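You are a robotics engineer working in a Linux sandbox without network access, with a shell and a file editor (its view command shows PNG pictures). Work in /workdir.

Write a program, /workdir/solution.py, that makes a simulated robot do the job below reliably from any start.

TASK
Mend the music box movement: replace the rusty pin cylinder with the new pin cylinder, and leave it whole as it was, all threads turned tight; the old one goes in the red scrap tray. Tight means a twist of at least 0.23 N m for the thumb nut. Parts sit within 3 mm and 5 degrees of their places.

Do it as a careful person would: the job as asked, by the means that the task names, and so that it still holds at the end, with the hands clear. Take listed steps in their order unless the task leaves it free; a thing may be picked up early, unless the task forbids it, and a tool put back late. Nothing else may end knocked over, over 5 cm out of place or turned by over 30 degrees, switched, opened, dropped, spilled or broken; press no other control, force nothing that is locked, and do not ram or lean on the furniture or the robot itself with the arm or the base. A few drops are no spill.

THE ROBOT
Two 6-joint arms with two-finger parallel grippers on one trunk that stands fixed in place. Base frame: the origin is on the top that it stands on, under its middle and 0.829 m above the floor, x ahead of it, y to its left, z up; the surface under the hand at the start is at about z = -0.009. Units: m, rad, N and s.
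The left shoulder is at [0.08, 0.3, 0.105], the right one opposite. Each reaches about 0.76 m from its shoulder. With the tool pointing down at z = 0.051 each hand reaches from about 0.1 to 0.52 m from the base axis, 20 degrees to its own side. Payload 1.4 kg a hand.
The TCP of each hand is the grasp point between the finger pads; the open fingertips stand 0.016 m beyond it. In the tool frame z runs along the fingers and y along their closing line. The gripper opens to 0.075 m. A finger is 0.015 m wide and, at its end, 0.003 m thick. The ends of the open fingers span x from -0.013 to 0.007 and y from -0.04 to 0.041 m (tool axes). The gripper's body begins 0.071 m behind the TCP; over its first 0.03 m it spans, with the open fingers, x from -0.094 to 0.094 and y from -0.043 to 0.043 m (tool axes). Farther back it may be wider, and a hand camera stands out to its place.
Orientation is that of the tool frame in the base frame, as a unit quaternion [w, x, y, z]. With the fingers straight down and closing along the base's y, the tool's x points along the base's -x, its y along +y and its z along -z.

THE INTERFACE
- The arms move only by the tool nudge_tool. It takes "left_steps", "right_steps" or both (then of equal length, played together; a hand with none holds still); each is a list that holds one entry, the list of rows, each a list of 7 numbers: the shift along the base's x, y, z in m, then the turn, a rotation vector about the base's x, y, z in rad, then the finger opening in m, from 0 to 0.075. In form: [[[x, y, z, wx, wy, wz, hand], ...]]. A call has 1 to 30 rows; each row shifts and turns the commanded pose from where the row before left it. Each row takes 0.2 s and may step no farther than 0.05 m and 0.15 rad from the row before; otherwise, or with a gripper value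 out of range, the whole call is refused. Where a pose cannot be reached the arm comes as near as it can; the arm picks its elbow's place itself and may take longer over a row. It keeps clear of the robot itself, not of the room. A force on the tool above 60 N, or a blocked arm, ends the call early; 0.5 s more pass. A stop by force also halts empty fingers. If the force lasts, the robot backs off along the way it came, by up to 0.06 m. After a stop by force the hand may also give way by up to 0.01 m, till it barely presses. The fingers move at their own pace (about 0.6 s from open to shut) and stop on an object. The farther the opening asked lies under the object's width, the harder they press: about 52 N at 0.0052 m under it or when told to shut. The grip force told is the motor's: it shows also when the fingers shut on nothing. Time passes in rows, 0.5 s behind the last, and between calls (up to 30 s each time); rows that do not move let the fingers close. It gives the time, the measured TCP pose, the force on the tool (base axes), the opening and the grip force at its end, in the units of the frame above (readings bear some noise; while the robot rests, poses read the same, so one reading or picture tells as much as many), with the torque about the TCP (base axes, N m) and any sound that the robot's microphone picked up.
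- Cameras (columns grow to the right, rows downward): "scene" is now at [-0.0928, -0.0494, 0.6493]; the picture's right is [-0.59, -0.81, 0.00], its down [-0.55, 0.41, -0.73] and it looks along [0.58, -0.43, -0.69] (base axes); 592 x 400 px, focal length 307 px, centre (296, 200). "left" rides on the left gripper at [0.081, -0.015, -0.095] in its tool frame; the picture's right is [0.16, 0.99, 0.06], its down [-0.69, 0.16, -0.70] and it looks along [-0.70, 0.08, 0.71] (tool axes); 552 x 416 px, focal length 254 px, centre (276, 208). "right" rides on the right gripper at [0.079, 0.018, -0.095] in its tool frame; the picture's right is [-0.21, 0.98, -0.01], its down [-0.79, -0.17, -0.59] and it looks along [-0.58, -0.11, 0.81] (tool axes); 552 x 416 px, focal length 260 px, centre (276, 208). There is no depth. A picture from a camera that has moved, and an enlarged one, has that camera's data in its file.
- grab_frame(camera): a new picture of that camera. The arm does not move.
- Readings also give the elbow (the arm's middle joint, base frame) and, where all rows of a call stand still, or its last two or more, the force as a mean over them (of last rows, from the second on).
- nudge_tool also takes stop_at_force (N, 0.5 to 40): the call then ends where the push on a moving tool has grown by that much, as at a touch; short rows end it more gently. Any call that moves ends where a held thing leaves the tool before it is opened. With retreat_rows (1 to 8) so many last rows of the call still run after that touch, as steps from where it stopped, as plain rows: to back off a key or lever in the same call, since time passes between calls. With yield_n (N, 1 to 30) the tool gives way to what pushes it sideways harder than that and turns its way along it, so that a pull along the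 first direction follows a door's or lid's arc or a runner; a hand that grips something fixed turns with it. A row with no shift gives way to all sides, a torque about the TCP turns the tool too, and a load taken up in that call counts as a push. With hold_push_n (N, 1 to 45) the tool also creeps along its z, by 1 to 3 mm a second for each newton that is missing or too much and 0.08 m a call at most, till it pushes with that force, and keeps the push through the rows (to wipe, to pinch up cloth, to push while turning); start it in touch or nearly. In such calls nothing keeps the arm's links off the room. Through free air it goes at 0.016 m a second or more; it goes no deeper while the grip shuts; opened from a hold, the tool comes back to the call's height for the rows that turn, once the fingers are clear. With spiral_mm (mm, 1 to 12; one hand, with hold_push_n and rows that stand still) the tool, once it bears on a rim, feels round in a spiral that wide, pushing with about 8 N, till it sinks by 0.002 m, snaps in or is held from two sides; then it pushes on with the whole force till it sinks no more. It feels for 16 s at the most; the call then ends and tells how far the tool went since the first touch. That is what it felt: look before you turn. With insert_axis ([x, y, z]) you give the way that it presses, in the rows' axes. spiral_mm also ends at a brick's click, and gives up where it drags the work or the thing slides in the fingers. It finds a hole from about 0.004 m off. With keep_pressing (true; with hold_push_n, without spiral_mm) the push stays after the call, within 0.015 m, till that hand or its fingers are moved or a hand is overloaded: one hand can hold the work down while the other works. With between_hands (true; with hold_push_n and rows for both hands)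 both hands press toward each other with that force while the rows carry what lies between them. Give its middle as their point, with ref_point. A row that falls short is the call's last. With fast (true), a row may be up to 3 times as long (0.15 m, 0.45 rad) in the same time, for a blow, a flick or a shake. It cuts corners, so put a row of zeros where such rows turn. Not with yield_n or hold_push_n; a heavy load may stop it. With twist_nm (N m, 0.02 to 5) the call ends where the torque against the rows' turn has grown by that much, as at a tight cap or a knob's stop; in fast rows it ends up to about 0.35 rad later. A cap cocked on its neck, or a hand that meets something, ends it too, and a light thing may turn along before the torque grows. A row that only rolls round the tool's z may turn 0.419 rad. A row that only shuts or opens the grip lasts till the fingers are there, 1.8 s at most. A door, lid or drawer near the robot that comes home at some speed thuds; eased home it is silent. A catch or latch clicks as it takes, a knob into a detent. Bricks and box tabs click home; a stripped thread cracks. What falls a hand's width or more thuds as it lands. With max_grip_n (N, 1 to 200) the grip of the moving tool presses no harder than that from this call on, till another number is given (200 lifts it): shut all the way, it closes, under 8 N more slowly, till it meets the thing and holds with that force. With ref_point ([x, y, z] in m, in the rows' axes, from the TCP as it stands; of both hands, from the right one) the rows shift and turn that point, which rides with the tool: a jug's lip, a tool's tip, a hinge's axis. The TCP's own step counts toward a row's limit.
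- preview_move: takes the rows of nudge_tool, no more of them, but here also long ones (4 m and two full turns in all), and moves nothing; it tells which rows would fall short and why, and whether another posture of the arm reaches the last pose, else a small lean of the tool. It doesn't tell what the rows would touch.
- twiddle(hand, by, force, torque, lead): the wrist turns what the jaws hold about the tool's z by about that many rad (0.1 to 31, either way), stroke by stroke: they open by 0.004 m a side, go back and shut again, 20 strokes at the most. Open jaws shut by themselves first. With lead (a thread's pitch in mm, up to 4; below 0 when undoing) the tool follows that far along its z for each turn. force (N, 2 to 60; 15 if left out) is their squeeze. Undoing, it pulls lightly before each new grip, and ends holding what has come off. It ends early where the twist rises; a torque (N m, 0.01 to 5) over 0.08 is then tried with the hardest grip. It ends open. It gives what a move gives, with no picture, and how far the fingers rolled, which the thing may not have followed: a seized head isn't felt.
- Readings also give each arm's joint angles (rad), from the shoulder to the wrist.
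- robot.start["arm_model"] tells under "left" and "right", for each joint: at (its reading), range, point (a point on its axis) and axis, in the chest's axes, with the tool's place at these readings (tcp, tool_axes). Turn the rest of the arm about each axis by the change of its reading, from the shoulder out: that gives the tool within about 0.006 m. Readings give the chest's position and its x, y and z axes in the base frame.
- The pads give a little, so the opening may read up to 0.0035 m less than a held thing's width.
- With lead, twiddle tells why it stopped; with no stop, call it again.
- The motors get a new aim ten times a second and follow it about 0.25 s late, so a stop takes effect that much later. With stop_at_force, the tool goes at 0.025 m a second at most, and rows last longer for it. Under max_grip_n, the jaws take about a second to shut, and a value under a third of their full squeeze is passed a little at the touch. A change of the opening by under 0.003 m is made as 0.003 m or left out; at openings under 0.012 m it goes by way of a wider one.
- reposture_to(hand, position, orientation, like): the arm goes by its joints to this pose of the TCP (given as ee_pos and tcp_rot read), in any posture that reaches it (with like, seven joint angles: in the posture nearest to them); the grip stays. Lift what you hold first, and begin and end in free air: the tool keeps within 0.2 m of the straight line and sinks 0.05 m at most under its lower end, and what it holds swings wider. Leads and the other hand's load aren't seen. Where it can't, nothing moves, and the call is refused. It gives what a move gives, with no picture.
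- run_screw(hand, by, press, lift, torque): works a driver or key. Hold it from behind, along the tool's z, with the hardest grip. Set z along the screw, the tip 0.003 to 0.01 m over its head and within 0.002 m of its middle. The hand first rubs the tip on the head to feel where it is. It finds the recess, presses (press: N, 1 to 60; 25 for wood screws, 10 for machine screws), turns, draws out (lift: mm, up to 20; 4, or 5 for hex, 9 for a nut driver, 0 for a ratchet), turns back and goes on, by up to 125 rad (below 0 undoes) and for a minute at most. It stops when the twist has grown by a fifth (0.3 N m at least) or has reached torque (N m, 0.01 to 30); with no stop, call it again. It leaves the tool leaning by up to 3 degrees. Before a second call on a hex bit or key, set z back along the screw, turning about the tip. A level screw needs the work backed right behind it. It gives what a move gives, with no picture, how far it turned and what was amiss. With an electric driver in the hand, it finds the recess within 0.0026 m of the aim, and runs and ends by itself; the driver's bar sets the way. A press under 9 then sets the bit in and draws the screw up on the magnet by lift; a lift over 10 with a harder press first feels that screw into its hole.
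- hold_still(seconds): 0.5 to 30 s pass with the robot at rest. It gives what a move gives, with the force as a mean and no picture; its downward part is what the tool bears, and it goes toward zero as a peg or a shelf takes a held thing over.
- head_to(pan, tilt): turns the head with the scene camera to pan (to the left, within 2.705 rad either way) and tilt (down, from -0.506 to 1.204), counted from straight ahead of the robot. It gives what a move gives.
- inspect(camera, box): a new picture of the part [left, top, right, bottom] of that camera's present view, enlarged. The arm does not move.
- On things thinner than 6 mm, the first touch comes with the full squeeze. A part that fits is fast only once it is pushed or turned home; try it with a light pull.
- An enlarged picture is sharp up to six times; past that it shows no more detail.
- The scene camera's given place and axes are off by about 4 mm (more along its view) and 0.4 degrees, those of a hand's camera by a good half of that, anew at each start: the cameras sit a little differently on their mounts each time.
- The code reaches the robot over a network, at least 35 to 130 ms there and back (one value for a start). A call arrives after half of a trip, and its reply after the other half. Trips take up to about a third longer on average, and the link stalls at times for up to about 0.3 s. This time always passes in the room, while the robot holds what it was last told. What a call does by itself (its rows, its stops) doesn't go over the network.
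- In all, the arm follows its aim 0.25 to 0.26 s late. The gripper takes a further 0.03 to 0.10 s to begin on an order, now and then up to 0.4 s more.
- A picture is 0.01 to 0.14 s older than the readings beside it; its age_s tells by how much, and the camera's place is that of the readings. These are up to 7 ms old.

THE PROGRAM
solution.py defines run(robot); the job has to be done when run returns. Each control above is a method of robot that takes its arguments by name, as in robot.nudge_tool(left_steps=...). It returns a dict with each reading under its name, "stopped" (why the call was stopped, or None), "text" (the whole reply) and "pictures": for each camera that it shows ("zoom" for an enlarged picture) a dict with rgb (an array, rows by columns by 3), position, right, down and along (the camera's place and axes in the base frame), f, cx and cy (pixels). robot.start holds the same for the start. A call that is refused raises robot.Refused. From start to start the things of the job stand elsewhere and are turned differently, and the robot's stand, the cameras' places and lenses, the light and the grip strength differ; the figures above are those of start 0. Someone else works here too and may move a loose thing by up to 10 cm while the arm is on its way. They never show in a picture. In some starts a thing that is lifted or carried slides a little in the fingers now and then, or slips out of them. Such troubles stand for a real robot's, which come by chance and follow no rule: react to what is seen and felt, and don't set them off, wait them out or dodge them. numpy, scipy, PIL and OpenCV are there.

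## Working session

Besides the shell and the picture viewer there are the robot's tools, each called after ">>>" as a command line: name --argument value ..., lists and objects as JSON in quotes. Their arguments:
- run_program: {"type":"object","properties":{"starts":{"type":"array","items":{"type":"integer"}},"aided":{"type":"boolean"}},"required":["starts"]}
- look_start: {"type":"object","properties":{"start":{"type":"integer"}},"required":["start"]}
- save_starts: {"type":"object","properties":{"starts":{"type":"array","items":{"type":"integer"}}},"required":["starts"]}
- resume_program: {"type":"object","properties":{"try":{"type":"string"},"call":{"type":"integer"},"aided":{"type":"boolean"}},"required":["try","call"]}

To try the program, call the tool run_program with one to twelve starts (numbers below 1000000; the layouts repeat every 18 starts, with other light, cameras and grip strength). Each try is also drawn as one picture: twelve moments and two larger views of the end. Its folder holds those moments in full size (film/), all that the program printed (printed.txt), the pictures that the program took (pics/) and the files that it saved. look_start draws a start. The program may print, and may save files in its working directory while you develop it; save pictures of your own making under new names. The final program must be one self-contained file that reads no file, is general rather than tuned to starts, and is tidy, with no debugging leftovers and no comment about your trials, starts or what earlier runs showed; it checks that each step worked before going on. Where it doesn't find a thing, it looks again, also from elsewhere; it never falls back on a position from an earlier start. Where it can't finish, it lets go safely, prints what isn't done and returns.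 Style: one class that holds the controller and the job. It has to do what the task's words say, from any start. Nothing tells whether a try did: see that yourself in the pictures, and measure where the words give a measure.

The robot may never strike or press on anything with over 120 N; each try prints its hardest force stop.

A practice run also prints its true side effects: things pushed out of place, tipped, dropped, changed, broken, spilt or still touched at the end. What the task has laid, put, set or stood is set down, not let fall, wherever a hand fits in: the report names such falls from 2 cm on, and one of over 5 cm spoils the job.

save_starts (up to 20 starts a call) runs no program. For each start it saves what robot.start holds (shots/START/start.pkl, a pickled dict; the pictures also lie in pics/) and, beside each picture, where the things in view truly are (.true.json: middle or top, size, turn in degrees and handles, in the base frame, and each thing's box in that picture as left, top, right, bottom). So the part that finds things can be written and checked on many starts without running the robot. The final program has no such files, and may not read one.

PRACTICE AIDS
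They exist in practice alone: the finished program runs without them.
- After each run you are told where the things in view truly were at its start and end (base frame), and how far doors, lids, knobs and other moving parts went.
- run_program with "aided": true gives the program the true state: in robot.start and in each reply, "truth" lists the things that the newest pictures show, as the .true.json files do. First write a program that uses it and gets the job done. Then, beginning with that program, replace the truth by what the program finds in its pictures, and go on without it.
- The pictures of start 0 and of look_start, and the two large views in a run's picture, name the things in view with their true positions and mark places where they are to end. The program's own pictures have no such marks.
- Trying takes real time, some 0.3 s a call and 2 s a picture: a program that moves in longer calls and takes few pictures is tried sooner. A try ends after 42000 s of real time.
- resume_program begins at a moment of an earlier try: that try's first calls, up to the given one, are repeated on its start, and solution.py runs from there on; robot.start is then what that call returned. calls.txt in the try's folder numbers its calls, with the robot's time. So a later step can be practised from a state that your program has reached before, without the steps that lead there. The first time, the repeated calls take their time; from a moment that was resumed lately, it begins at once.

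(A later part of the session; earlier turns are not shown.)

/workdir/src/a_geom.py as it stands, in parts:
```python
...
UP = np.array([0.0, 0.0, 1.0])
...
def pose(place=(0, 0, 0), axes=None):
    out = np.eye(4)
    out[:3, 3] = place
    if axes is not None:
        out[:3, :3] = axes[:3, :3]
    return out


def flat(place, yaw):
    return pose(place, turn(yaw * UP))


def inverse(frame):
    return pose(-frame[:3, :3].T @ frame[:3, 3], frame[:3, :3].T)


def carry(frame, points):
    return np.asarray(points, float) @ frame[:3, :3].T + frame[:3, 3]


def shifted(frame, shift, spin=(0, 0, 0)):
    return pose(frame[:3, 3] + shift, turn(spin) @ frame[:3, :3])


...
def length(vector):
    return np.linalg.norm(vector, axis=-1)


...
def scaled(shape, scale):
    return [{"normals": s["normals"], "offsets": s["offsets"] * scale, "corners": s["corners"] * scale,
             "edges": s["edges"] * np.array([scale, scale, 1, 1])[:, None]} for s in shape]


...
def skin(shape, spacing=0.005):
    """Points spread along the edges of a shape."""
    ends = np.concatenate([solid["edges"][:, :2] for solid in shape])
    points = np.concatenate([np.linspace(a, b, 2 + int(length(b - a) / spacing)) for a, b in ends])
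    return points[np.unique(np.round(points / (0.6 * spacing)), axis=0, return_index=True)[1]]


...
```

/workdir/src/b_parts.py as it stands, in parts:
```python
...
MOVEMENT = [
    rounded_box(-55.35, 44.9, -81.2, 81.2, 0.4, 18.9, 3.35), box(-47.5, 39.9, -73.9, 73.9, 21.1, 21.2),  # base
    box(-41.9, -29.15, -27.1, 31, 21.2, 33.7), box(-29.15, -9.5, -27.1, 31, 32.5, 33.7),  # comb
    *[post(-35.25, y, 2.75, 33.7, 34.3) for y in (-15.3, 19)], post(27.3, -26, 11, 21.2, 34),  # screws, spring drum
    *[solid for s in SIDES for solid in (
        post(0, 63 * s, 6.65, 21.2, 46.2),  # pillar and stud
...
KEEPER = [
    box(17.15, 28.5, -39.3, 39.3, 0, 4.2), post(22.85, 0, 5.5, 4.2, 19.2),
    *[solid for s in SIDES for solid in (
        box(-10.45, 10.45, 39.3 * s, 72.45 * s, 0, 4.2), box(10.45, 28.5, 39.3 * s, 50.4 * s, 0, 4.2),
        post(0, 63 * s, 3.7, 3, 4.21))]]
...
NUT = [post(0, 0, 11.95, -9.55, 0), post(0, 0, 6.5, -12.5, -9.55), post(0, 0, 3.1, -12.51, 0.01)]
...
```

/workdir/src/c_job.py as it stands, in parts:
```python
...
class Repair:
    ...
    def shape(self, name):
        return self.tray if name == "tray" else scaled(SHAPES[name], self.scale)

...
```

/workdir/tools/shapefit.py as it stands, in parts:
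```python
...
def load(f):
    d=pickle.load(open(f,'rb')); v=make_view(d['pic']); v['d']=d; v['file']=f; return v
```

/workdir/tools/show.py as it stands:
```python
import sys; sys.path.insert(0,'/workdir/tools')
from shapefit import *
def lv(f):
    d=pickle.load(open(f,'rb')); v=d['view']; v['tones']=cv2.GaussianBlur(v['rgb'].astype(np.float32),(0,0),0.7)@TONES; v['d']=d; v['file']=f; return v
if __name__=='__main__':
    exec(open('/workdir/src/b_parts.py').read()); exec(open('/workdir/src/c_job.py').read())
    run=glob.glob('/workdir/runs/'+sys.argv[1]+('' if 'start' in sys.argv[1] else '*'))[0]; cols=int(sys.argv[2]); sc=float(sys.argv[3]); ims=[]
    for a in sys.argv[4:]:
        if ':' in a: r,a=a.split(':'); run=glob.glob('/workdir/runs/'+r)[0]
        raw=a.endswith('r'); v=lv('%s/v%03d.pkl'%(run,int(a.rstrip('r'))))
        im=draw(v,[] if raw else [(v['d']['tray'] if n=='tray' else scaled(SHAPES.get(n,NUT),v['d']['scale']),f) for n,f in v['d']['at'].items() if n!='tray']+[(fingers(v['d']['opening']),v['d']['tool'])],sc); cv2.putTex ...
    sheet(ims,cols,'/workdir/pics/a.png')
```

```bash
cd /workdir && for s in 18 11 7; do echo == $s; ./lg 068_start$s | grep -E "^(YAW|TRUE thumb|DROP|NO DROP|FOUND|GRIP|SKIP|Lookup|=====)" | sed 's/ t0;/;/g' | cut -c1-120; done
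```

```text
== 18
YAW 34 [-12.5]
TRUE thumb [335 -102 58] y147; thumb [327 -230 57] y-94; music [326 -165 30] y-94; repai [286 -258 8] y-93;
YAW 54 [-19]
TRUE thumb [328 -102 58] y140; thumb [304 -228 57] y-95; music [311 -164 30] y-101; repai [286 -258 8] y-93;
YAW 72 [-11.4]
TRUE thumb [307 -92 58] y140; thumb [301 -220 57] y-87; music [299 -156 30] y-93; repai [285 -258 8] y-93;
YAW 72 [-11.4]
TRUE thumb [307 -92 58] y140; thumb [301 -220 57] y-87; music [299 -156 30] y-93; repai [285 -258 8] y-93;
===== 0 overturn key side nut after call 147
GRIP 147 right lean -37 head -33
NO DROP
== 11
YAW 35 [-10.1]
TRUE thumb [404 -29 59] y127; thumb [371 -147 58] y-105; music [383 -87 33] y-105; repai [326 -179 12] y-91;
YAW 61 [-17.1]
TRUE thumb [397 -30 59] y120; thumb [350 -143 58] y-112; music [369 -85 33] y-113; repai [325 -179 12] y-91;
YAW 80 [-11.7]
TRUE thumb [382 -21 59] y121; thumb [346 -137 58] y-106; music [359 -78 33] y-107; repai [322 -178 12] y-90;
YAW 96 [-6.9]
TRUE thumb [385 -25 59] y125; thumb [358 -145 58] y-102; music [367 -84 33] y-102; repai [324 -178 12] y-90;
===== 0 overturn key side nut after call 177
GRIP 177 right lean -37 head 30
DROP 189 [257.5 -157.9 3.2]
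LookupError: turned
FOUND key side nut 199 [250.5 -158.5 14.7] tilt 92
TRUE thumb [384 -25 59] y126; thumb [255 -168 14] y-179 t90;
GRIP 199 right lean -27 head 92
LookupError: the key side nut is not where it was
FOUND key side nut 214 [249.5 -159.7 17.3] tilt 86
TRUE thumb [384 -25 59] y126; thumb [255 -168 14] y-179 t90;
GRIP 214 right lean -33 head 92
DROP 229 [278 -176.9 3.2]
LookupError: turned
FOUND key side nut 237 [281.8 -180.3 2.7] tilt 179
TRUE thumb [384 -25 59] y126; thumb [286 -182 9] y-144 t180;
===== 0 again key side nut after call 237
GRIP 237 right lean -40 head -28
LookupError: the key side nut is not where it was
FOUND key side nut 266 [259.7 -172.7 16.3] tilt 89
TRUE thumb [384 -25 59] y126; thumb [260 -174 14] y79 t90;
GRIP 266 right lean 19 head -11
LookupError: the key side nut is not where it was
FOUND key side nut 303 [260.9 -166.4 15] tilt 0
TRUE thumb [385 -24 59] y126; thumb [265 -168 9] y66;
GRIP 303 right lean 0 head 33
===== 0 overturn key side nut after call 323
GRIP 323 right lean -37 head 33
DROP 336 [253.8 -102.8 2.5]
LookupError: turned
FOUND key side nut 346 [250.7 -109.7 16.4] tilt 90
TRUE thumb [385 -24 59] y126; thumb [262 -114 14] y69 t90;
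GRIP 346 right lean 27 head -20
LookupError: the key side nut is not where it was
FOUND key side nut 362 [250.2 -99.7 15.6] tilt 89
TRUE thumb [385 -12 59] y126; thumb [261 -104 14] y69 t90;
GRIP 362 right lean 27 head -20
LookupError: the key side nut is not where it was
FOUND key side nut 389 [252.2 -55.9 16.6] tilt 89
TRUE thumb [387 36 59] y127; thumb [264 -61 14] y70 t90;
GRIP 389 right lean 28 head -19
LookupError: the key side nut is not where it was
FOUND key side nut 417 [252.6 -8.6 17.5] tilt 89
TRUE thumb [387 91 59] y128; thumb [265 -13 14] y71 t90;
GRIP 417 right lean 30 head -18
LookupError: the fingers do not get round the key side nut
FOUND key side nut 455 [254.1 -8.9 16.8] tilt 90
TRUE thumb [386 93 59] y128; thumb [264 -12 14] y71 t90;
GRIP 455 right lean 29 head -19
LookupError: the fingers do not get round the key side nut
FOUND key side nut 493 [246.4 39.8 16.2] tilt 89
TRUE thumb [378 151 59] y128; thumb [256 36 14] y72 t90;
GRIP 493 right lean -29 head 161
DROP 508 [364.7 -210.4 2.4]
LookupError: turned
FOUND key side nut 516 [371.1 -209.5 -7.7] tilt 179
TRUE thumb [378 151 59] y128; thumb [377 -211 1] y14 t180;
===== 0 again key side nut after call 516
GRIP 516 right lean -40 head -38
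LookupError: the fingers do not get round the key side nut
FOUND key side nut 549 [371.1 -209.9 -7.4] tilt 179
TRUE thumb [379 152 59] y130; thumb [377 -211 1] y14 t180;
GRIP 549 right lean 40 head 96
LookupError: the key side nut is not where it was
FOUND key side nut 573 [372.2 -221.1 -7.7] tilt 179
TRUE thumb [383 145 59] y130; thumb [377 -215 1] y13 t180;
GRIP 573 right lean 40 head 94
LookupError: the key side nut is not where it was
FOUND key side nut 595 [411 -212.1 13.1] tilt 91
TRUE thumb [394 115 59] y132; thumb [381 -246 1] y11 t180;
GRIP 595 right lean 29 head 95
LookupError: the key side nut is not where it was
FOUND key side nut 607 [408.5 -194.5 12.9] tilt 89
TRUE thumb [394 115 59] y132; thumb [381 -246 1] y11 t180;
GRIP 607 right lean 39 head 96
LookupError: the key side nut is not where it was
FOUND key side nut 619 [409.2 -196.5 13.4] tilt 90
TRUE thumb [394 115 59] y132; thumb [381 -246 1] y11 t180;
GRIP 619 right lean 29 head 96
LookupError: the key side nut is not where it was
FOUND key side nut 633 [375.1 -244.1 -6.6] tilt 179
TRUE thumb [394 115 59] y132; thumb [381 -246 1] y11 t180;
GRIP 633 right lean -29 head -10
LookupError: the key side nut is not where it was
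FOUND key side nut 648 [372.7 -244 4] tilt 158
TRUE thumb [394 115 59] y132; thumb [381 -246 1] y11 t180;
GRIP 648 right lean -31 head -2
LookupError: the key side nut is not where it was
SKIP every try with the key side nut failed
== 7
YAW 36 [-14]
TRUE thumb [371 -135 65] y-170; thumb [338 -256 65] y-105; music [350 -194 39] y-105; repai [291 -280 17] y-92;
YAW 54 [-20.2]
TRUE thumb [366 -135 65] y-177; thumb [320 -252 65] y-106; music [338 -192 39] y-112; repai [291 -280 17] y-92;
YAW 75 [-13]
TRUE thumb [350 -123 65] y-178; thumb [319 -245 65] y-99; music [329 -182 39] y-104; repai [291 -280 17] y-92;
YAW 92 [-7.1]
TRUE thumb [351 -127 65] y-172; thumb [332 -251 65] y-98; music [336 -188 39] y-99; repai [291 -280 17] y-92;
===== 0 overturn key side nut after call 167
GRIP 167 right lean -37 head -37
DROP 186 [230.1 -262.5 3.6]
LookupError: turned
FOUND key side nut 194 [247.7 -296.3 16.5] tilt 0
TRUE thumb [351 -128 65] y-172; thumb [246 -303 13] y-122;
GRIP 194 right lean -37 head -66
DROP 212 [227.1 -258.7 3.6]
LookupError: turned
FOUND key side nut 220 [261.5 -299.9 16.6] tilt 0
TRUE thumb [351 -128 65] y-172; thumb [259 -306 13] y-75;
GRIP 220 right lean -37 head -67
DROP 238 [232.3 -248.4 3.6]
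LookupError: turned
FOUND key side nut 246 [251.7 -306.1 5] tilt 179
TRUE thumb [351 -128 65] y-172; thumb [249 -312 13] y8 t180;
===== 0 again key side nut after call 246
GRIP 246 right lean 30 head 91
LookupError: the key side nut is not where it was
FOUND key side nut 287 [233.9 -132.5 18.6] tilt 89
TRUE thumb [351 -130 65] y-171; thumb [225 -142 19] y-86 t90;
GRIP 287 right lean 19 head 3
LookupError: the fingers do not get round the key side nut
FOUND key side nut 326 [234.2 -132.6 18.4] tilt 89
TRUE thumb [351 -129 65] y-173; thumb [225 -142 19] y-86 t90;
GRIP 326 right lean -20 head 4
LookupError: the key side nut is not where it was
FOUND key side nut 351 [210.9 -151.3 17.1] tilt 0
TRUE thumb [351 -129 65] y-173; thumb [208 -161 13] y-112;
GRIP 351 right lean 0 head 44
===== 0 overturn key side nut after call 367
GRIP 367 right lean -37 head 39
LookupError: the fingers do not get round the key side nut
FOUND key side nut 431 [228.9 -160.1 17.1] tilt 0
TRUE thumb [351 -129 65] y-173; thumb [225 -169 13] y-158;
GRIP 431 right lean -37 head -5
DROP 448 [243.2 -173.8 3.8]
LookupError: turned
FOUND key side nut 456 [252.5 -181.6 16.9] tilt 0
TRUE thumb [351 -129 65] y-173; thumb [248 -190 13] y-125;
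GRIP 456 right lean -37 head 31
LookupError: the fingers do not get round the key side nut
FOUND key side nut 520 [252 -180.8 17.1] tilt 0
TRUE thumb [351 -129 65] y-173; thumb [248 -190 13] y-125;
GRIP 520 right lean -37 head -13
DROP 532 [232 -166.2 3.8]
LookupError: turned
FOUND key side nut 542 [237.9 -163.3 19.3] tilt 88
TRUE thumb [351 -129 65] y-173; thumb [235 -178 19] y-11 t90;
GRIP 542 right lean -31 head 79
DROP 558 [251.7 -241.5 3.7]
LookupError: turned
FOUND key side nut 566 [255.2 -242.3 3.6] tilt 179
TRUE thumb [351 -129 65] y-173; thumb [250 -250 13] y6 t180;
===== 0 again key side nut after call 566
GRIP 566 right lean -40 head -17
LookupError: the key side nut is not where it was
FOUND key side nut 593 [223.7 -274.8 12.9] tilt 88
TRUE thumb [352 -118 65] y-173; thumb [229 -284 19] y-95 t90;
GRIP 593 right lean 1 head -4
LookupError: the key side nut is not where it was
FOUND key side nut 623 [253.9 -275.1 16.2] tilt 0
TRUE thumb [352 -118 65] y-173; thumb [252 -282 13] y-39;
GRIP 623 right lean 0 head 7
```

```bash
cd /workdir && ./lg 068_start11 | awk '/^GRIP 346/,/^FOUND key side nut 389/' | grep -vE "File|~~|raise|self\.|^$|TROUB|return|^merits|^key side|tray" | sed 's/ -> t[0-9]*/ ->/; s/ Mz.*//' | cut -c1-140; ls runs/068_start11/v3[4-8]*.pkl | sed 's/.*v//; s/.pkl//' | tr '\n' ' '
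```

```text
GRIP 346 right lean 27 head -20
 #347 r=[13.5 -25.6 -68.3] [20.8 35.9 -55.1] n11 op37 -> [272.8 -138.5 54.2] [29.8 18.8 -16.1] F [0 1 1]
#348 key side [-1.3 0.4 -1.5] [0.3 0.8 0] S0.74 hand [2.6 -1.6 52]
 #349 r=[-3.7 4.3 -8.2] [0.3 0.7 0] n13 op37 -> [270.5 -134.4 45.1] [30.6 19.7 -17.5] F [-2 0 1]
settle [2.5 -1.6 3.2] [-0.2 -0.4 -0.1] F2.6
 #350 r=[-1.5 0.9 -1.9] [0.1 0.2 0.1] n12 op37 -> [270.2 -133.5 45.1] [31.1 19.5 -17.7] F [1 -2 2]
settle [2.2 -0.7 3.2] [0.2 -0.5 -0.3] F2.5
 #351 r=[-9 11.6 -19.3] [-0.1 0.2 0.1] n15 op37 -> [270.8 -119 41.7] [33.8 17.6 -17.3] F [1 -5 10]
settle [10.5 2.6 17.2] [3 -2.2 -1] F11.7
#352 key side [-4.7 3.5 -0.2] [0 0 0] S0.25 hand [8.6 -13 34.8]
LookupError: the key side nut is not where it was
 #353 r=[10.3 2.2 89.5] [3.1 -2.3 -1] n4 op37 -> [267 -120 107.6] [33.3 19 -17.9] F [-2 0 -4]
 #354 r=[83.8 39.3 4.5] [-22.3 -35.9 48.2] n8 op70 -> [353.4 -79.6 118] [-0.8 -1.5 38.9] F [-1 -2 -1]
#355 movement [-1.3 13 -0.4] [-0.2 -0.2 0.5] S0.63 hand [-20.9 -4.8 111.7]
movement [-1.3 13 -0.4] [-0.2 -0.2 0.5] S0.63 hand [-20.9 -4.8 111.7]
#356 key side [5.2 -2.3 4.5] [-0.2 -0.4 0] S0.19 hand [21.5 -49.4 43.8]
 #357 r=[-98.1 -31.2 -0.6] [-0.2 -0.2 7.4] n6 op70 -> [256.3 -111.1 114.9] [-1.3 -1.4 46.7] F [3 2 2]
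 #359 r=[0 0 0] [0 0 0] n3 op70 -> [255.7 -111.5 115.1] [-1.6 -1.5 46.9] F [2 0 0]
#360 sighting [250.8 -99.6 14.7] tilt 90 0.72
 #361 r=[1.5 9.8 0] [0 0 1.2] n3 op70 -> [255 -104.4 116.4] [-1.4 -1.7 48] F [-2 -4 -2]
#362 ends [(0.72 210) (0.46 243)] [250.2 -99.7 15.6] tilt 89 own 0.71
FOUND key side nut 362 [250.2 -99.7 15.6] tilt 89
TRUE thumb [385 -12 59] y126 t0; thumb [261 -104 14] y69 t90;
GRIP 362 right lean 27 head -20
 #363 r=[13.1 -25 -69.8] [20.2 36.6 -56.5] n11 op37 -> [271.2 -125.9 49.5] [29.2 19.9 -16.4] F [1 1 2]
#364 key side [-0.7 -0.5 1.4] [0.1 0.5 0] S0.72 hand [3.2 -0.7 45.4]
 #365 r=[-3.3 3.5 -5.2] [0.2 0.5 0] n12 op37 -> [268.6 -122.4 45.8] [30.8 20.2 -17.7] F [0 -2 3]
settle [0.9 0.6 2.8] [0.4 -0.2 -0.1] F3.3
 #366 r=[-8.3 10.8 -19.1] [-0.2 0 0] n14 op37 -> [269.8 -110.1 42.4] [33 18 -17.4] F [1 -5 12]
settle [9.9 1.8 16.8] [2.8 -2.1 -1] F12.7
#367 key side [-1 9.7 -0.7] [0 0 0] S0.63* hand [5.2 -5.8 37.2]
 #368 r=[17.6 -12 36.3] [2.7 -2.1 -1] n2 op37 -> [272.3 -121.3 57.6] [33 19.2 -18.1] F [-5 1 -2]
 #369 r=[-10.7 10.6 -19.7] [-2.7 2.1 1] n15 op37 -> [267.9 -113.1 45.3] [30.7 19.9 -17.6] F [0 -2 4]
settle [1.1 0.1 3] [0.4 -0.4 -0.2] F4.2
 #370 r=[-7.7 11.2 -17.4] [0 -0.1 -0.1] n14 op37 -> [268.9 -99.1 41.9] [33.3 18 -17.3] F [-2 -5 10]
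settle [9.8 2.9 17] [3 -2.1 -0.9] F11.1
#371 key side [0.1 10.6 0] [0 0 0] S0.59* hand [4.3 -5.5 36.3]
 #372 r=[17.6 -10.9 36.5] [3.1 -2.1 -0.8] n2 op37 -> [270.7 -112.5 56] [33.1 19.3 -17.8] F [2 1 -2]
 #373 r=[-9.6 10.5 -19.1] [-3.1 2.2 0.8] n14 op37 -> [267.8 -102.8 45.2] [30.7 20.3 -17.7] F [-2 -3 3]
settle [0.8 -0.4 2.9] [0.3 0.1 0] F4.4
 #374 r=[-7.7 11.2 -17.4] [0 -0.1 -0.1] n14 op37 -> [269.4 -87.1 41.1] [33.4 17.9 -16.9] F [0 -4 9]
settle [10.1 4.1 16.2] [3.2 -2.3 -0.6] F10.0
#375 key side [1 12.5 0.3] [0 0 0] S0.57* hand [4.7 -3.9 35.9]
 #376 r=[18.1 -10.2 35.6] [3.2 -2.4 -0.6] n2 op37 -> [272.7 -100.1 55.6] [33.3 19.1 -17.4] F [0 0 -1]
 #377 r=[-9.2 11.7 -17.9] [-3.2 2.4 0.6] n14 op37 -> [267.6 -90.4 45.2] [30.6 20.4 -18] F [0 -2 3]
settle [-0.5 -0.6 2.6] [0.1 0.3 -0.2] F3.3
 #378 r=[-7.4 11.6 -18.9] [0 -0.2 0] n14 op37 -> [269.9 -74.6 41.1] [33.5 18.1 -17.1] F [-3 -5 10]
settle [9.5 4 15.8] [3.2 -2 -0.6] F11.2
#379 key side [-0.2 9.3 1] [0 0 0] S0.40* hand [4.9 -6.2 33.4]
LookupError: the key side nut is not where it was
 #380 r=[9.3 3.7 87.9] [3.2 -2.1 -0.7] n3 op37 -> [267.1 -74.7 103.7] [32.8 19.1 -17.4] F [0 1 -1]
 #381 r=[83.3 8.2 5] [-21.6 -36.7 49.6] n8 op70 -> [351.3 -66.3 115.9] [-1.2 -1.9 40.5] F [-4 -4 -3]
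#382 movement [0.8 39.1 3.4] [-0.1 -0.7 0.9] S0.51* hand [-39.1 14.4 106.3]
movement [2.6 47.4 0.3] [-0.1 0 0.9] S0.74* hand [-45.6 19.8 109.4]
#383 key side [2.4 -5.5 -1.1] [-0.6 0.4 0] S0.15 hand [1.9 -25.6 47.3]
 #384 r=[-96.3 -2 0.2] [-0.1 0 11.3] n6 op70 -> [255.8 -68.2 112.1] [-1.3 -1.9 52.3] F [2 4 3]
 #386 r=[0 0 0] [0 0 0] n3 op70 -> [254.5 -69.2 112.4] [-1.9 -1.9 52.6] F [0 0 0]
#387 sighting [253 -56.3 15.9] tilt 90 0.71
 #388 r=[3.4 11.2 0] [0 0 0.8] n3 op70 -> [257.9 -59.6 114] [-1.3 -2.5 53.1] F [-2 -2 -1]
#389 ends [(0.72 213) (0.46 248)] [252.2 -55.9 16.6] tilt 89 own 0.72
FOUND key side nut 389 [252.2 -55.9 16.6] tilt 89
340 342 344 346 348 352 355 356 358 360 362 364 367 371 375 379 382 383 385 387 389 
```

```bash
cd /workdir && python3 tools/show.py 068_start11 3 0.7 358 364 367 && ls runs/068_start11/film && grep -nE "^(351|366|378|400|430) " runs/068_start11/calls.txt && python3 - <<'E'
import cv2,glob,numpy as np
a=cv2.imread('pics/a.png'); fs=sorted(glob.glob('runs/068_start11/film/*.png'))
b=np.hstack([cv2.imread(f) for f in fs[7:9]]); b=cv2.resize(b,(a.shape[1],b.shape[0]*a.shape[1]//b.shape[1])); cv2.imwrite('pics/a.png',np.vstack([a,b]))
E
```

```text
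00_0s.png
01_32s.png
02_84s.png
03_122s.png
04_179s.png
05_258s.png
06_410s.png
07_576s.png
08_715s.png
09_839s.png
10_1037s.png
11_1173s.png
351:351 626.3 s nudge_tool
366:366 648.8 s nudge_tool
378:378 674.0 s nudge_tool
400:400 711.6 s nudge_tool
430:430 766.6 s nudge_tool
```

View /workdir/pics/a.png

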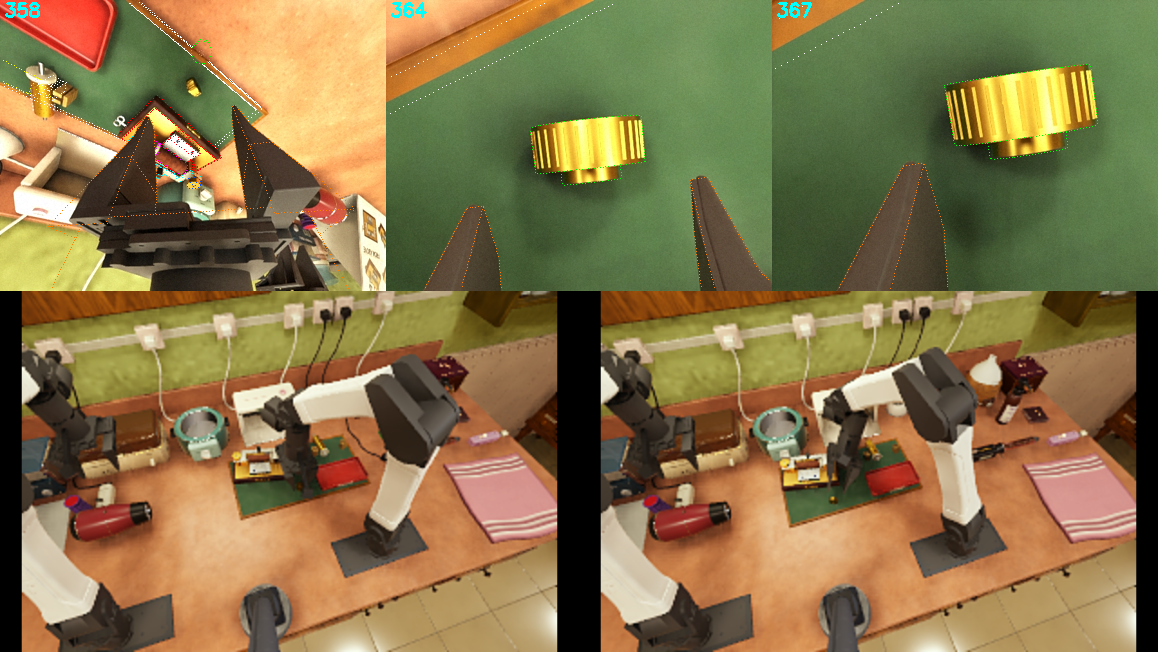

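```bash
cd /workdir && cat > /tmp/t.py <<'E'
import pickle
exec(open('/workdir/src/a_geom.py').read()); exec(open('/workdir/src/b_parts.py').read())
np.set_printoptions(precision=1,suppress=True)
for n in (352,367):
    d=pickle.load(open('/workdir/runs/068_start11/v%d.pkl'%n,'rb'))
    print(n,'stud top in tool axes',carry(inverse(d['tool'])@d['at']['movement'],np.array([0,-.063,.0623])*d['scale'])*1000)
E
python3 /tmp/t.py; grep -n "def lattice" -A4 src/a_geom.py
f(){ ./lg $1 | awk "/^GRIP $2/,/^FOUND/" | grep -vE "File|~~|raise|self\.|^$|TROUB|return|^merits|^key side|tray" | sed -E 's/ r=.* -> t[0-9]*//; s/ Mz.*//; s/^settle (\[[^]]*\]).*/miss \1/; s/ \[0 0 0\] S/ S/; s/key side //' | head -$3 | tr '\n' ' ' | cut -c1-$4; echo; echo; }
f 068_start11 199 10 700; f 068_start7 287 26 1500; f 068_start7 367 26 1500; f 068_start7 566 32 2000; f 068_start11 516 22 1300
```

```text
352 stud top in tool axes [-71.5  16.7 -56.5]
367 stud top in tool axes [-71.   19.3 -53.5]
150:def lattice(x, y, step=0.005):
151-    """Level points within x and y of the origin."""
152-    return np.mgrid[-x:x + 1e-6:step, -y:y + 1e-6:step, :1].reshape(3, -1).T
153-
154-
GRIP 199 right lean -27 head 92  #200 [265.8 -158.3 77.1] [-41.6 -3.6 93.8] F [-1 0 -1] #201 [0.8 -0.3 -1.9] [0.1 0 0] S0.67 hand [-39.7 6.7 43.8]  #202 [259.9 -185.6 49.8] [26.9 -0.3 94.6] F [-1 0 -1] miss [0.1 -1.5 2.1]  #203 [259.6 -174.2 29.3] [26.9 -0.4 94.1] F [-1 0 0] miss [0 -0.6 1] #204 [-1.9 1 -4.7] S0.42* hand [-4.7 2.4 21.1] LookupError: the nut is not where it was  #205 [258.5 -176 116.9] [26.7 0.2 93.7] F [-2 1 -3] 


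GRIP 287 right lean 19 head 3  #288 [236.1 -136.3 58.4] [2.6 16.6 6.7] F [2 1 2] #289 [-1.7 -1.9 -0.5] [0 0.5 0] S0.60* hand [-4 -5.9 38.4]  #290 [230.2 -139.4 46.4] [2.4 18 6.1] F [0 1 0] miss [-4.5 1.5 -6.8]  #291 [232.9 -140.3 50] [1.2 18.7 6.3] F [0 0 -1] miss [-1.8 0.6 -3.2]  #292 [229.7 -140.4 39.1] [0.7 17.8 6.4] F [1 1 7] miss [2.4 1 6.6] #293 [-0.1 0.5 -0.5] S0.56* hand [-5.1 -0.2 18.9]  #294 [234.3 -140.6 56.7] [0.8 17.8 6.3] F [-2 1 -2]  #295 [233.8 -139.8 50.5] [0.2 19 6.5] F [0 1 -1] miss [-0.8 0.6 -2.3]  #296 [230.8 -139.3 39.9] [0.5 18.1 6.5] F [0 -2 6] miss [3.6 1.6 7.8] #297 [-0.3 0.4 0.2] S0.56* hand [-4.2 -1.1 19.7]  #298 [237.1 -139.1 59.6] [0.5 18.5 6.4] F [-2 0 -2]  #299 [234.2 -140.5 52.3] [-0.1 19.4 6.6] F [-1 0 0] miss [-0.1 -0.5 -0.7]  #300 [231.1 -139.8 39.4] [0.1 17.9 6.3] F [0 0 6] miss [4.2 0.7 7.1] #301 [-0.1 -0.1 0] S0.57* hand [-3.7 -0.3 19.5]  #302 [236.2 -138.8 59.5] [-0.3 18.4 6.2] F [-2 0 -2]  #303 [234.3 -139.7 52.5] [-0.3 19.6 6.5] F [-2 -1 0] miss [0.1 0.4 -0.5]  #304 [231.3 -140.1 39.4] [0 17.9 6.4] F [-1 0 6] 


GRIP 367 right lean -37 head 39  #368 [208.2 -185.2 121] [24.4 -26 44.3] F [1 2 4] #369 [1.6 2.7 1.4] [0.5 -0.4 0] S0.82 hand [34.1 1.8 97.8]  #370 [207.9 -185.1 121.1] [24.7 -26.1 44.5] F [0 1 2] miss [0 0 0]  #371 [207.9 -185.1 121.1] [24.7 -26.1 44.5] F [1 1 2] miss [0 0 0]  #372 [207.9 -185.1 121.1] [24.7 -26.1 44.5] F [1 1 2] miss [0 0 0]  #373 [207.9 -185.1 121.1] [24.7 -26.1 44.5] F [1 1 2] miss [0 0 0]  #374 [207.9 -185.1 121.1] [24.7 -26.1 44.5] F [1 1 2] miss [0 0 0]  #375 [207.9 -185.1 121.1] [24.7 -26.1 44.5] F [1 0 2] miss [0 0 0] #376 [0 0 0.2] S0.81 hand [34.1 1.5 97.8]  #377 [196.4 -194.1 136.4] [24.3 -25.9 44.7] F [1 -1 -1]  #378 [198 -193.2 132.2] [24.6 -26.4 45.2] F [1 0 2] miss [0 0 0]  #379 [198 -193.2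 132.2] [24.6 -26.4 45.2] F [0 1 3] miss [0 0 0]  #380 [198 -193.2 132.2] [24.6 -26.4 45.2] F [0 0 2] miss [0 0 0]  #381 [198 -193.2 132.2] [24.6 -26.4 45.2] F [0 1 2] miss [0 0 0]  #382 [198 -193.2 132.2] [24.6 -26.4 45.2] F [0 1 1] 


GRIP 566 right lean -40 head -17  #567 [221.5 -240.8 47.9] [-12.8 -37.8 -19.2] F [0 1 2] #568 [2 0.1 2.3] [-0.3 0.2 0] S0.69 hand [1.7 1.3 51.3]  #569 [229.5 -242.7 41.1] [-13.4 -38 -19.4] F [-1 0 -1] miss [-0.1 -0.6 -0.2]  #570 [243.4 -246 25] [-13.1 -37.9 -19.3] F [-1 -2 0] miss [-0.1 0.4 0.3] #571 [0.2 -0.7 0] S0.63 hand [3.5 -0.5 19.3]  #572 max_g=40 [243.7 -245.8 25.1] [-12.9 -38 -19.1] F [0 0 0]  #573 [242.1 -246.6 35.9] [-13 -37.9 -19] F [0 -1 -3] #574 [-1.3 1.7 0.3] [0.2 0.2 0] S0.69 hand [4.7 0 18] parking keeper [-60 90] gap 14.1 0 lean 0 yaw -8 parking nut [-80 -10] gap 2.8 0 lean 139 yaw -8  #575 [230.2 -281.1 115.7] [2.1 20.4 -7.6] F [-3 1 -2] #576 [-0.3 0.3 0.9] [0.6 0.3 0] S0.68 hand [5.2 0.2 17.3] #577 board [-2.9 0.8 -0.7] [0 0 0.3] S0.65 hand [-94.3 14 82.3] parking keeper [-56 100] gap 14.2 0 lean 0 yaw -8 parking nut [-76 -10] gap 2.1 0 lean 139 yaw -8  #578 [230.7 -281.4 116.2] [2.1 20.3 -7.6] F [-4 0 -1] #579 [-0.1 0.1 0.2] [0.1 0 0] S0.68 hand [5.4 0.2 17.2]  #580 [229.3 -290.8 44.9] [10.6 40.1 -9.5] F [-1 -2 15]  #581 [229.4 -289.4 48.3] [11.9 40.2 -10.4] F [-1 0 1]  #582 [227.6 -289.6 59.6] [11.8 41.2 -10.2] F [0 0 -2] #583 [9.4 7.2 1] [0.1 0.8 0] S0.16 hand [-11.8 7.2 20.6] LookupError: the nut is not where it was  #584 [227.6 -289.6 59.6] [11.8 41.2 -10.2] F [0 0 -2]  #585 [226.2 -294.4 60.9] [11.1 41.6 -10.4] F [0 -2 -1] #586 movement [-5.5 9.9 5.8] [-0.8 -0.6 0.5] S0.70 hand [-105.6 127.2 -25.4] #587 [0 0 0] S0.00 hand [-58.2 66.8 -75.9]  #588 [226.3 -294.6 61.7] [11 41.3 -10.3] F [0 -1 -2]  #590 [226.4 -294.6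 62.1] [11 41.1 -10.3] F [1 -1 -1] #591 sighting [223.7 -275.3 14.8] tilt 88 0.79 


GRIP 516 right lean -40 head -38  #517 [355.4 -194 42.9] [-28.6 -31 -44.9] F [0 0 2] #518 [1.4 2.8 -0.8] [0.2 -0.2 0] S0.55* hand [6.8 1.6 52]  #519 [357.7 -197.1 31.4] [-29.7 -30.9 -44.7] F [2 2 0] miss [-1.7 -2 -0.8]  #520 [368.5 -205.3 21.6] [-29.9 -31.2 -44.7] F [-2 0 4] miss [-2 -1 6.1] #521 [0.9 -0.7 -0.8] S0.49* hand [6.7 2.2 25.7]  #522 [355.4 -195.7 33.6] [-29.4 -30.6 -44.1] F [0 -1 -3]  #523 [360.8 -195 31.3] [-29.2 -31.1 -45.1] F [-1 0 1] miss [0.4 0.8 -0.1]  #524 [370.9 -204.3 21.3] [-29.6 -31.6 -45] F [-3 2 5] miss [-0.5 0.7 6.6] #525 [0.2 -0.5 -0.3] S0.48* hand [7.1 -0.6 25.3]  #526 [356.9 -195 34.7] [-29.1 -30.8 -44.6] F [0 -3 -2]  #527 [361.5 -194.2 30.7] [-29 -31.2 -45.2] F [-1 -1 0] miss [1 2.2 -0.3]  #528 [372.5 -203.9 21.1] [-29.4 -31.9 -45.2] F [-3 0 5] miss [0.9 1.6 6.8] #529 [-0.4 0.4 0.4] S0.47* hand [8 -1.7 24.1]  #530 [372.7 -204.1 21.1] [-29.3 -32 -45.2] F [-3 0 4] miss [1.5 1 6.4] 
```

```bash
cd /workdir && cat > /tmp/t.py <<'E'
import pickle
exec(open('/workdir/src/a_geom.py').read()); exec(open('/workdir/src/b_parts.py').read())
np.set_printoptions(precision=0,suppress=True)
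for r,n in (('11',352),('11',367),('11',364),('7',293),('7',297),('7',583),('11',521)):
    d=pickle.load(open('/workdir/runs/068_start%s/v%d.pkl'%(r,n),'rb')); T={}
    for t in d['truth']:
        if 'centre' in t: T.setdefault(t['name'],[]).append(t)
    nb=carry(d['at']['key side nut'],np.array([0,0,-.00625]))
    nt=min((np.array(t['centre']) for t in T['thumb nut']),key=lambda c:length(c-nb))
    H=shifted(d['tool'],(nt-nb)*(n!=583)); c=T['rusty pin cylinder'][0]; s=d['scale']
    M=flat(np.array(c['centre'])-.0424*s*UP,np.radians(c['yaw']+90))
    pts=np.concatenate([carry(M,skin(scaled(MOVEMENT,s),.003)),carry(M@pose((0,0,.0464*s)),skin(scaled(KEEPER,s),.003)),carry(M@pose((0,.063*s,.0633*s)),skin(scaled(NUT,s),.003))])
    L=carry(inverse(H),pts)*1000; print(r,n,'err',(nt-nb)*1000,end=' ')
    for x0 in (-70,-85,-100,-115,-130):
        k=(L[:,0]>x0)&(abs(L[:,1])<50)
        if k.any(): print(L[k][np.argmin(L[k,2])],end=' ')
    print()
E
python3 /tmp/t.py; ./lg 068_start7 | grep -E "^ #(368|370|584|585|588|592|594) " | cut -c1-330; python3 - <<'E'
import cv2,glob,numpy as np
a=cv2.imread('/workdir/runs/068_start11/film/08_715s.png'); print(a.shape)
fs=['068_start11/film/08_715s.png','068_start11/film/07_576s.png','068_start11/film/09_839s.png','068_start11/film/10_1037s.png']
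h,w=a.shape[:2]
cv2.imwrite('/workdir/pics/a.png',np.hstack([cv2.resize(cv2.imread('/workdir/runs/'+f)[int(.15*h):int(.62*h),int(.3*w):int(.65*w)],None,fx=3,fy=3,interpolation=cv2.INTER_CUBIC) for f in fs]))
E
```

```text
11 352 err [ 6.  7. -1.] [-70.  16. -56.] [-72.  18. -56.] [-72.  18. -56.] [-72.  18. -56.] [-72.  18. -56.] 
11 367 err [ 7. -4. -2.] [-69.  26. -50.] [-71.  28. -50.] [-71.  28. -50.] [-71.  28. -50.] [-71.  28. -50.] 
11 364 err [ 6. -2. -3.] [-69.  24. -45.] [-71.  26. -46.] [-71.  26. -46.] [-71.  26. -46.] [-71.  26. -46.] 
7 293 err [-1. -8.  1.] [-70. -29. -26.] [-84. -22. -30.] [-100.   -7.  -66.] [-115.    4.  -71.] [-115.    4.  -71.] 
7 297 err [-1. -8.  1.] [-70. -36. -26.] [-83. -23. -30.] [-100.   -8.  -67.] [-113.    2.  -71.] [-113.    2.  -71.] 
7 583 err [  6.  -3. -16.] [-66.  47. -74.] [-66.  47. -74.] [-66.  47. -74.] [-66.  47. -74.] [-66.  47. -74.] 
11 521 err [ 4. -4.  4.] 
 #368 r=[-18.5 -17.4 -8.1] [13.5 -36.3 38.8] n11 op38 -> t590 [208.2 -185.2 121] [24.4 -26 44.3] F [1 2 4] Mz -0.1 op 37.8 0 ["right hand out of reach approached as far as the arm can: row 8 (row 8: the arm would meet the robot's body; short by 0.002 m and 0.07 rad)"]
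 #370 r=[2.9 5.6 -77.6] [0.4 -3.3 3.1] n21 op38 -> t591 [207.9 -185.1 121.1] [24.7 -26.1 44.5] F [0 1 2] Mz -0.03 op 37.8 0 ["right hand out of reach approached as far as the arm can: row 1 (row 1: the arm would meet the robot's body; short by 0.008 m and 0.0 rad)"]
 #584 r=[0.1 -0.2 57.8] [-0.2 0 0.6] n2 op38 -> t826 [227.6 -289.6 59.6] [11.8 41.2 -10.2] F [0 0 -2] Mz -0.03 op 37.8 0 ['right hand out of reach approached as far as the arm can: row 1 (row 1: joint 4 at its end (1 is at the shoulder); short by 0.029 m and 0.0 rad)']
 #585 r=[97 101.5 58.7] [4.2 -44.3 29] n8 op70 -> t828 [226.2 -294.4 60.9] [11.1 41.6 -10.4] F [0 -2 -1] Mz -0.09 op 69.4 0 ['right hand out of reach approached as far as the arm can: row 1 (row 1: joint 4 at its end (1 is at the shoulder); short by 0.029 m and 0.0 rad)']
 #588 r=[29.2 12.9 65.1] [-2.6 -44.2 13.8] n8 op70 -> t829 [226.3 -294.6 61.7] [11 41.3 -10.3] F [0 -1 -2] Mz -0.1 op 69.4 0 ['right hand out of reach approached as far as the arm can: row 1 (row 1: joint 4 at its end (1 is at the shoulder); short by 0.02 m and 0.0 rad)']
 #592 r=[28.4 17.8 63.9] [-2.1 -43.8 15] n8 op70 -> t833 [226.4 -294.6 62.2] [11 41.1 -10.3] F [2 -2 -1] Mz -0.03 op 69.4 0 ['right hand out of reach approached as far as the arm can: row 1 (row 1: joint 4 at its end (1 is at the shoulder); short by 0.02 m and 0.0 rad)']
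 #594 r=[-1.2 12.6 3.2] [-7.1 -41.6 2.8] n9 op38 -> t835 [227 -292.5 63.3] [11.1 40.6 -10.1] F [3 -2 -2] Mz 0.0 op 51.5 0 ['right hand out of reach approached as far as the arm can: row 1 (row 1: joint 4 at its end (1 is at the shoulder); short by 0.02 m and 0.0 rad)']
(400, 640, 3)
```

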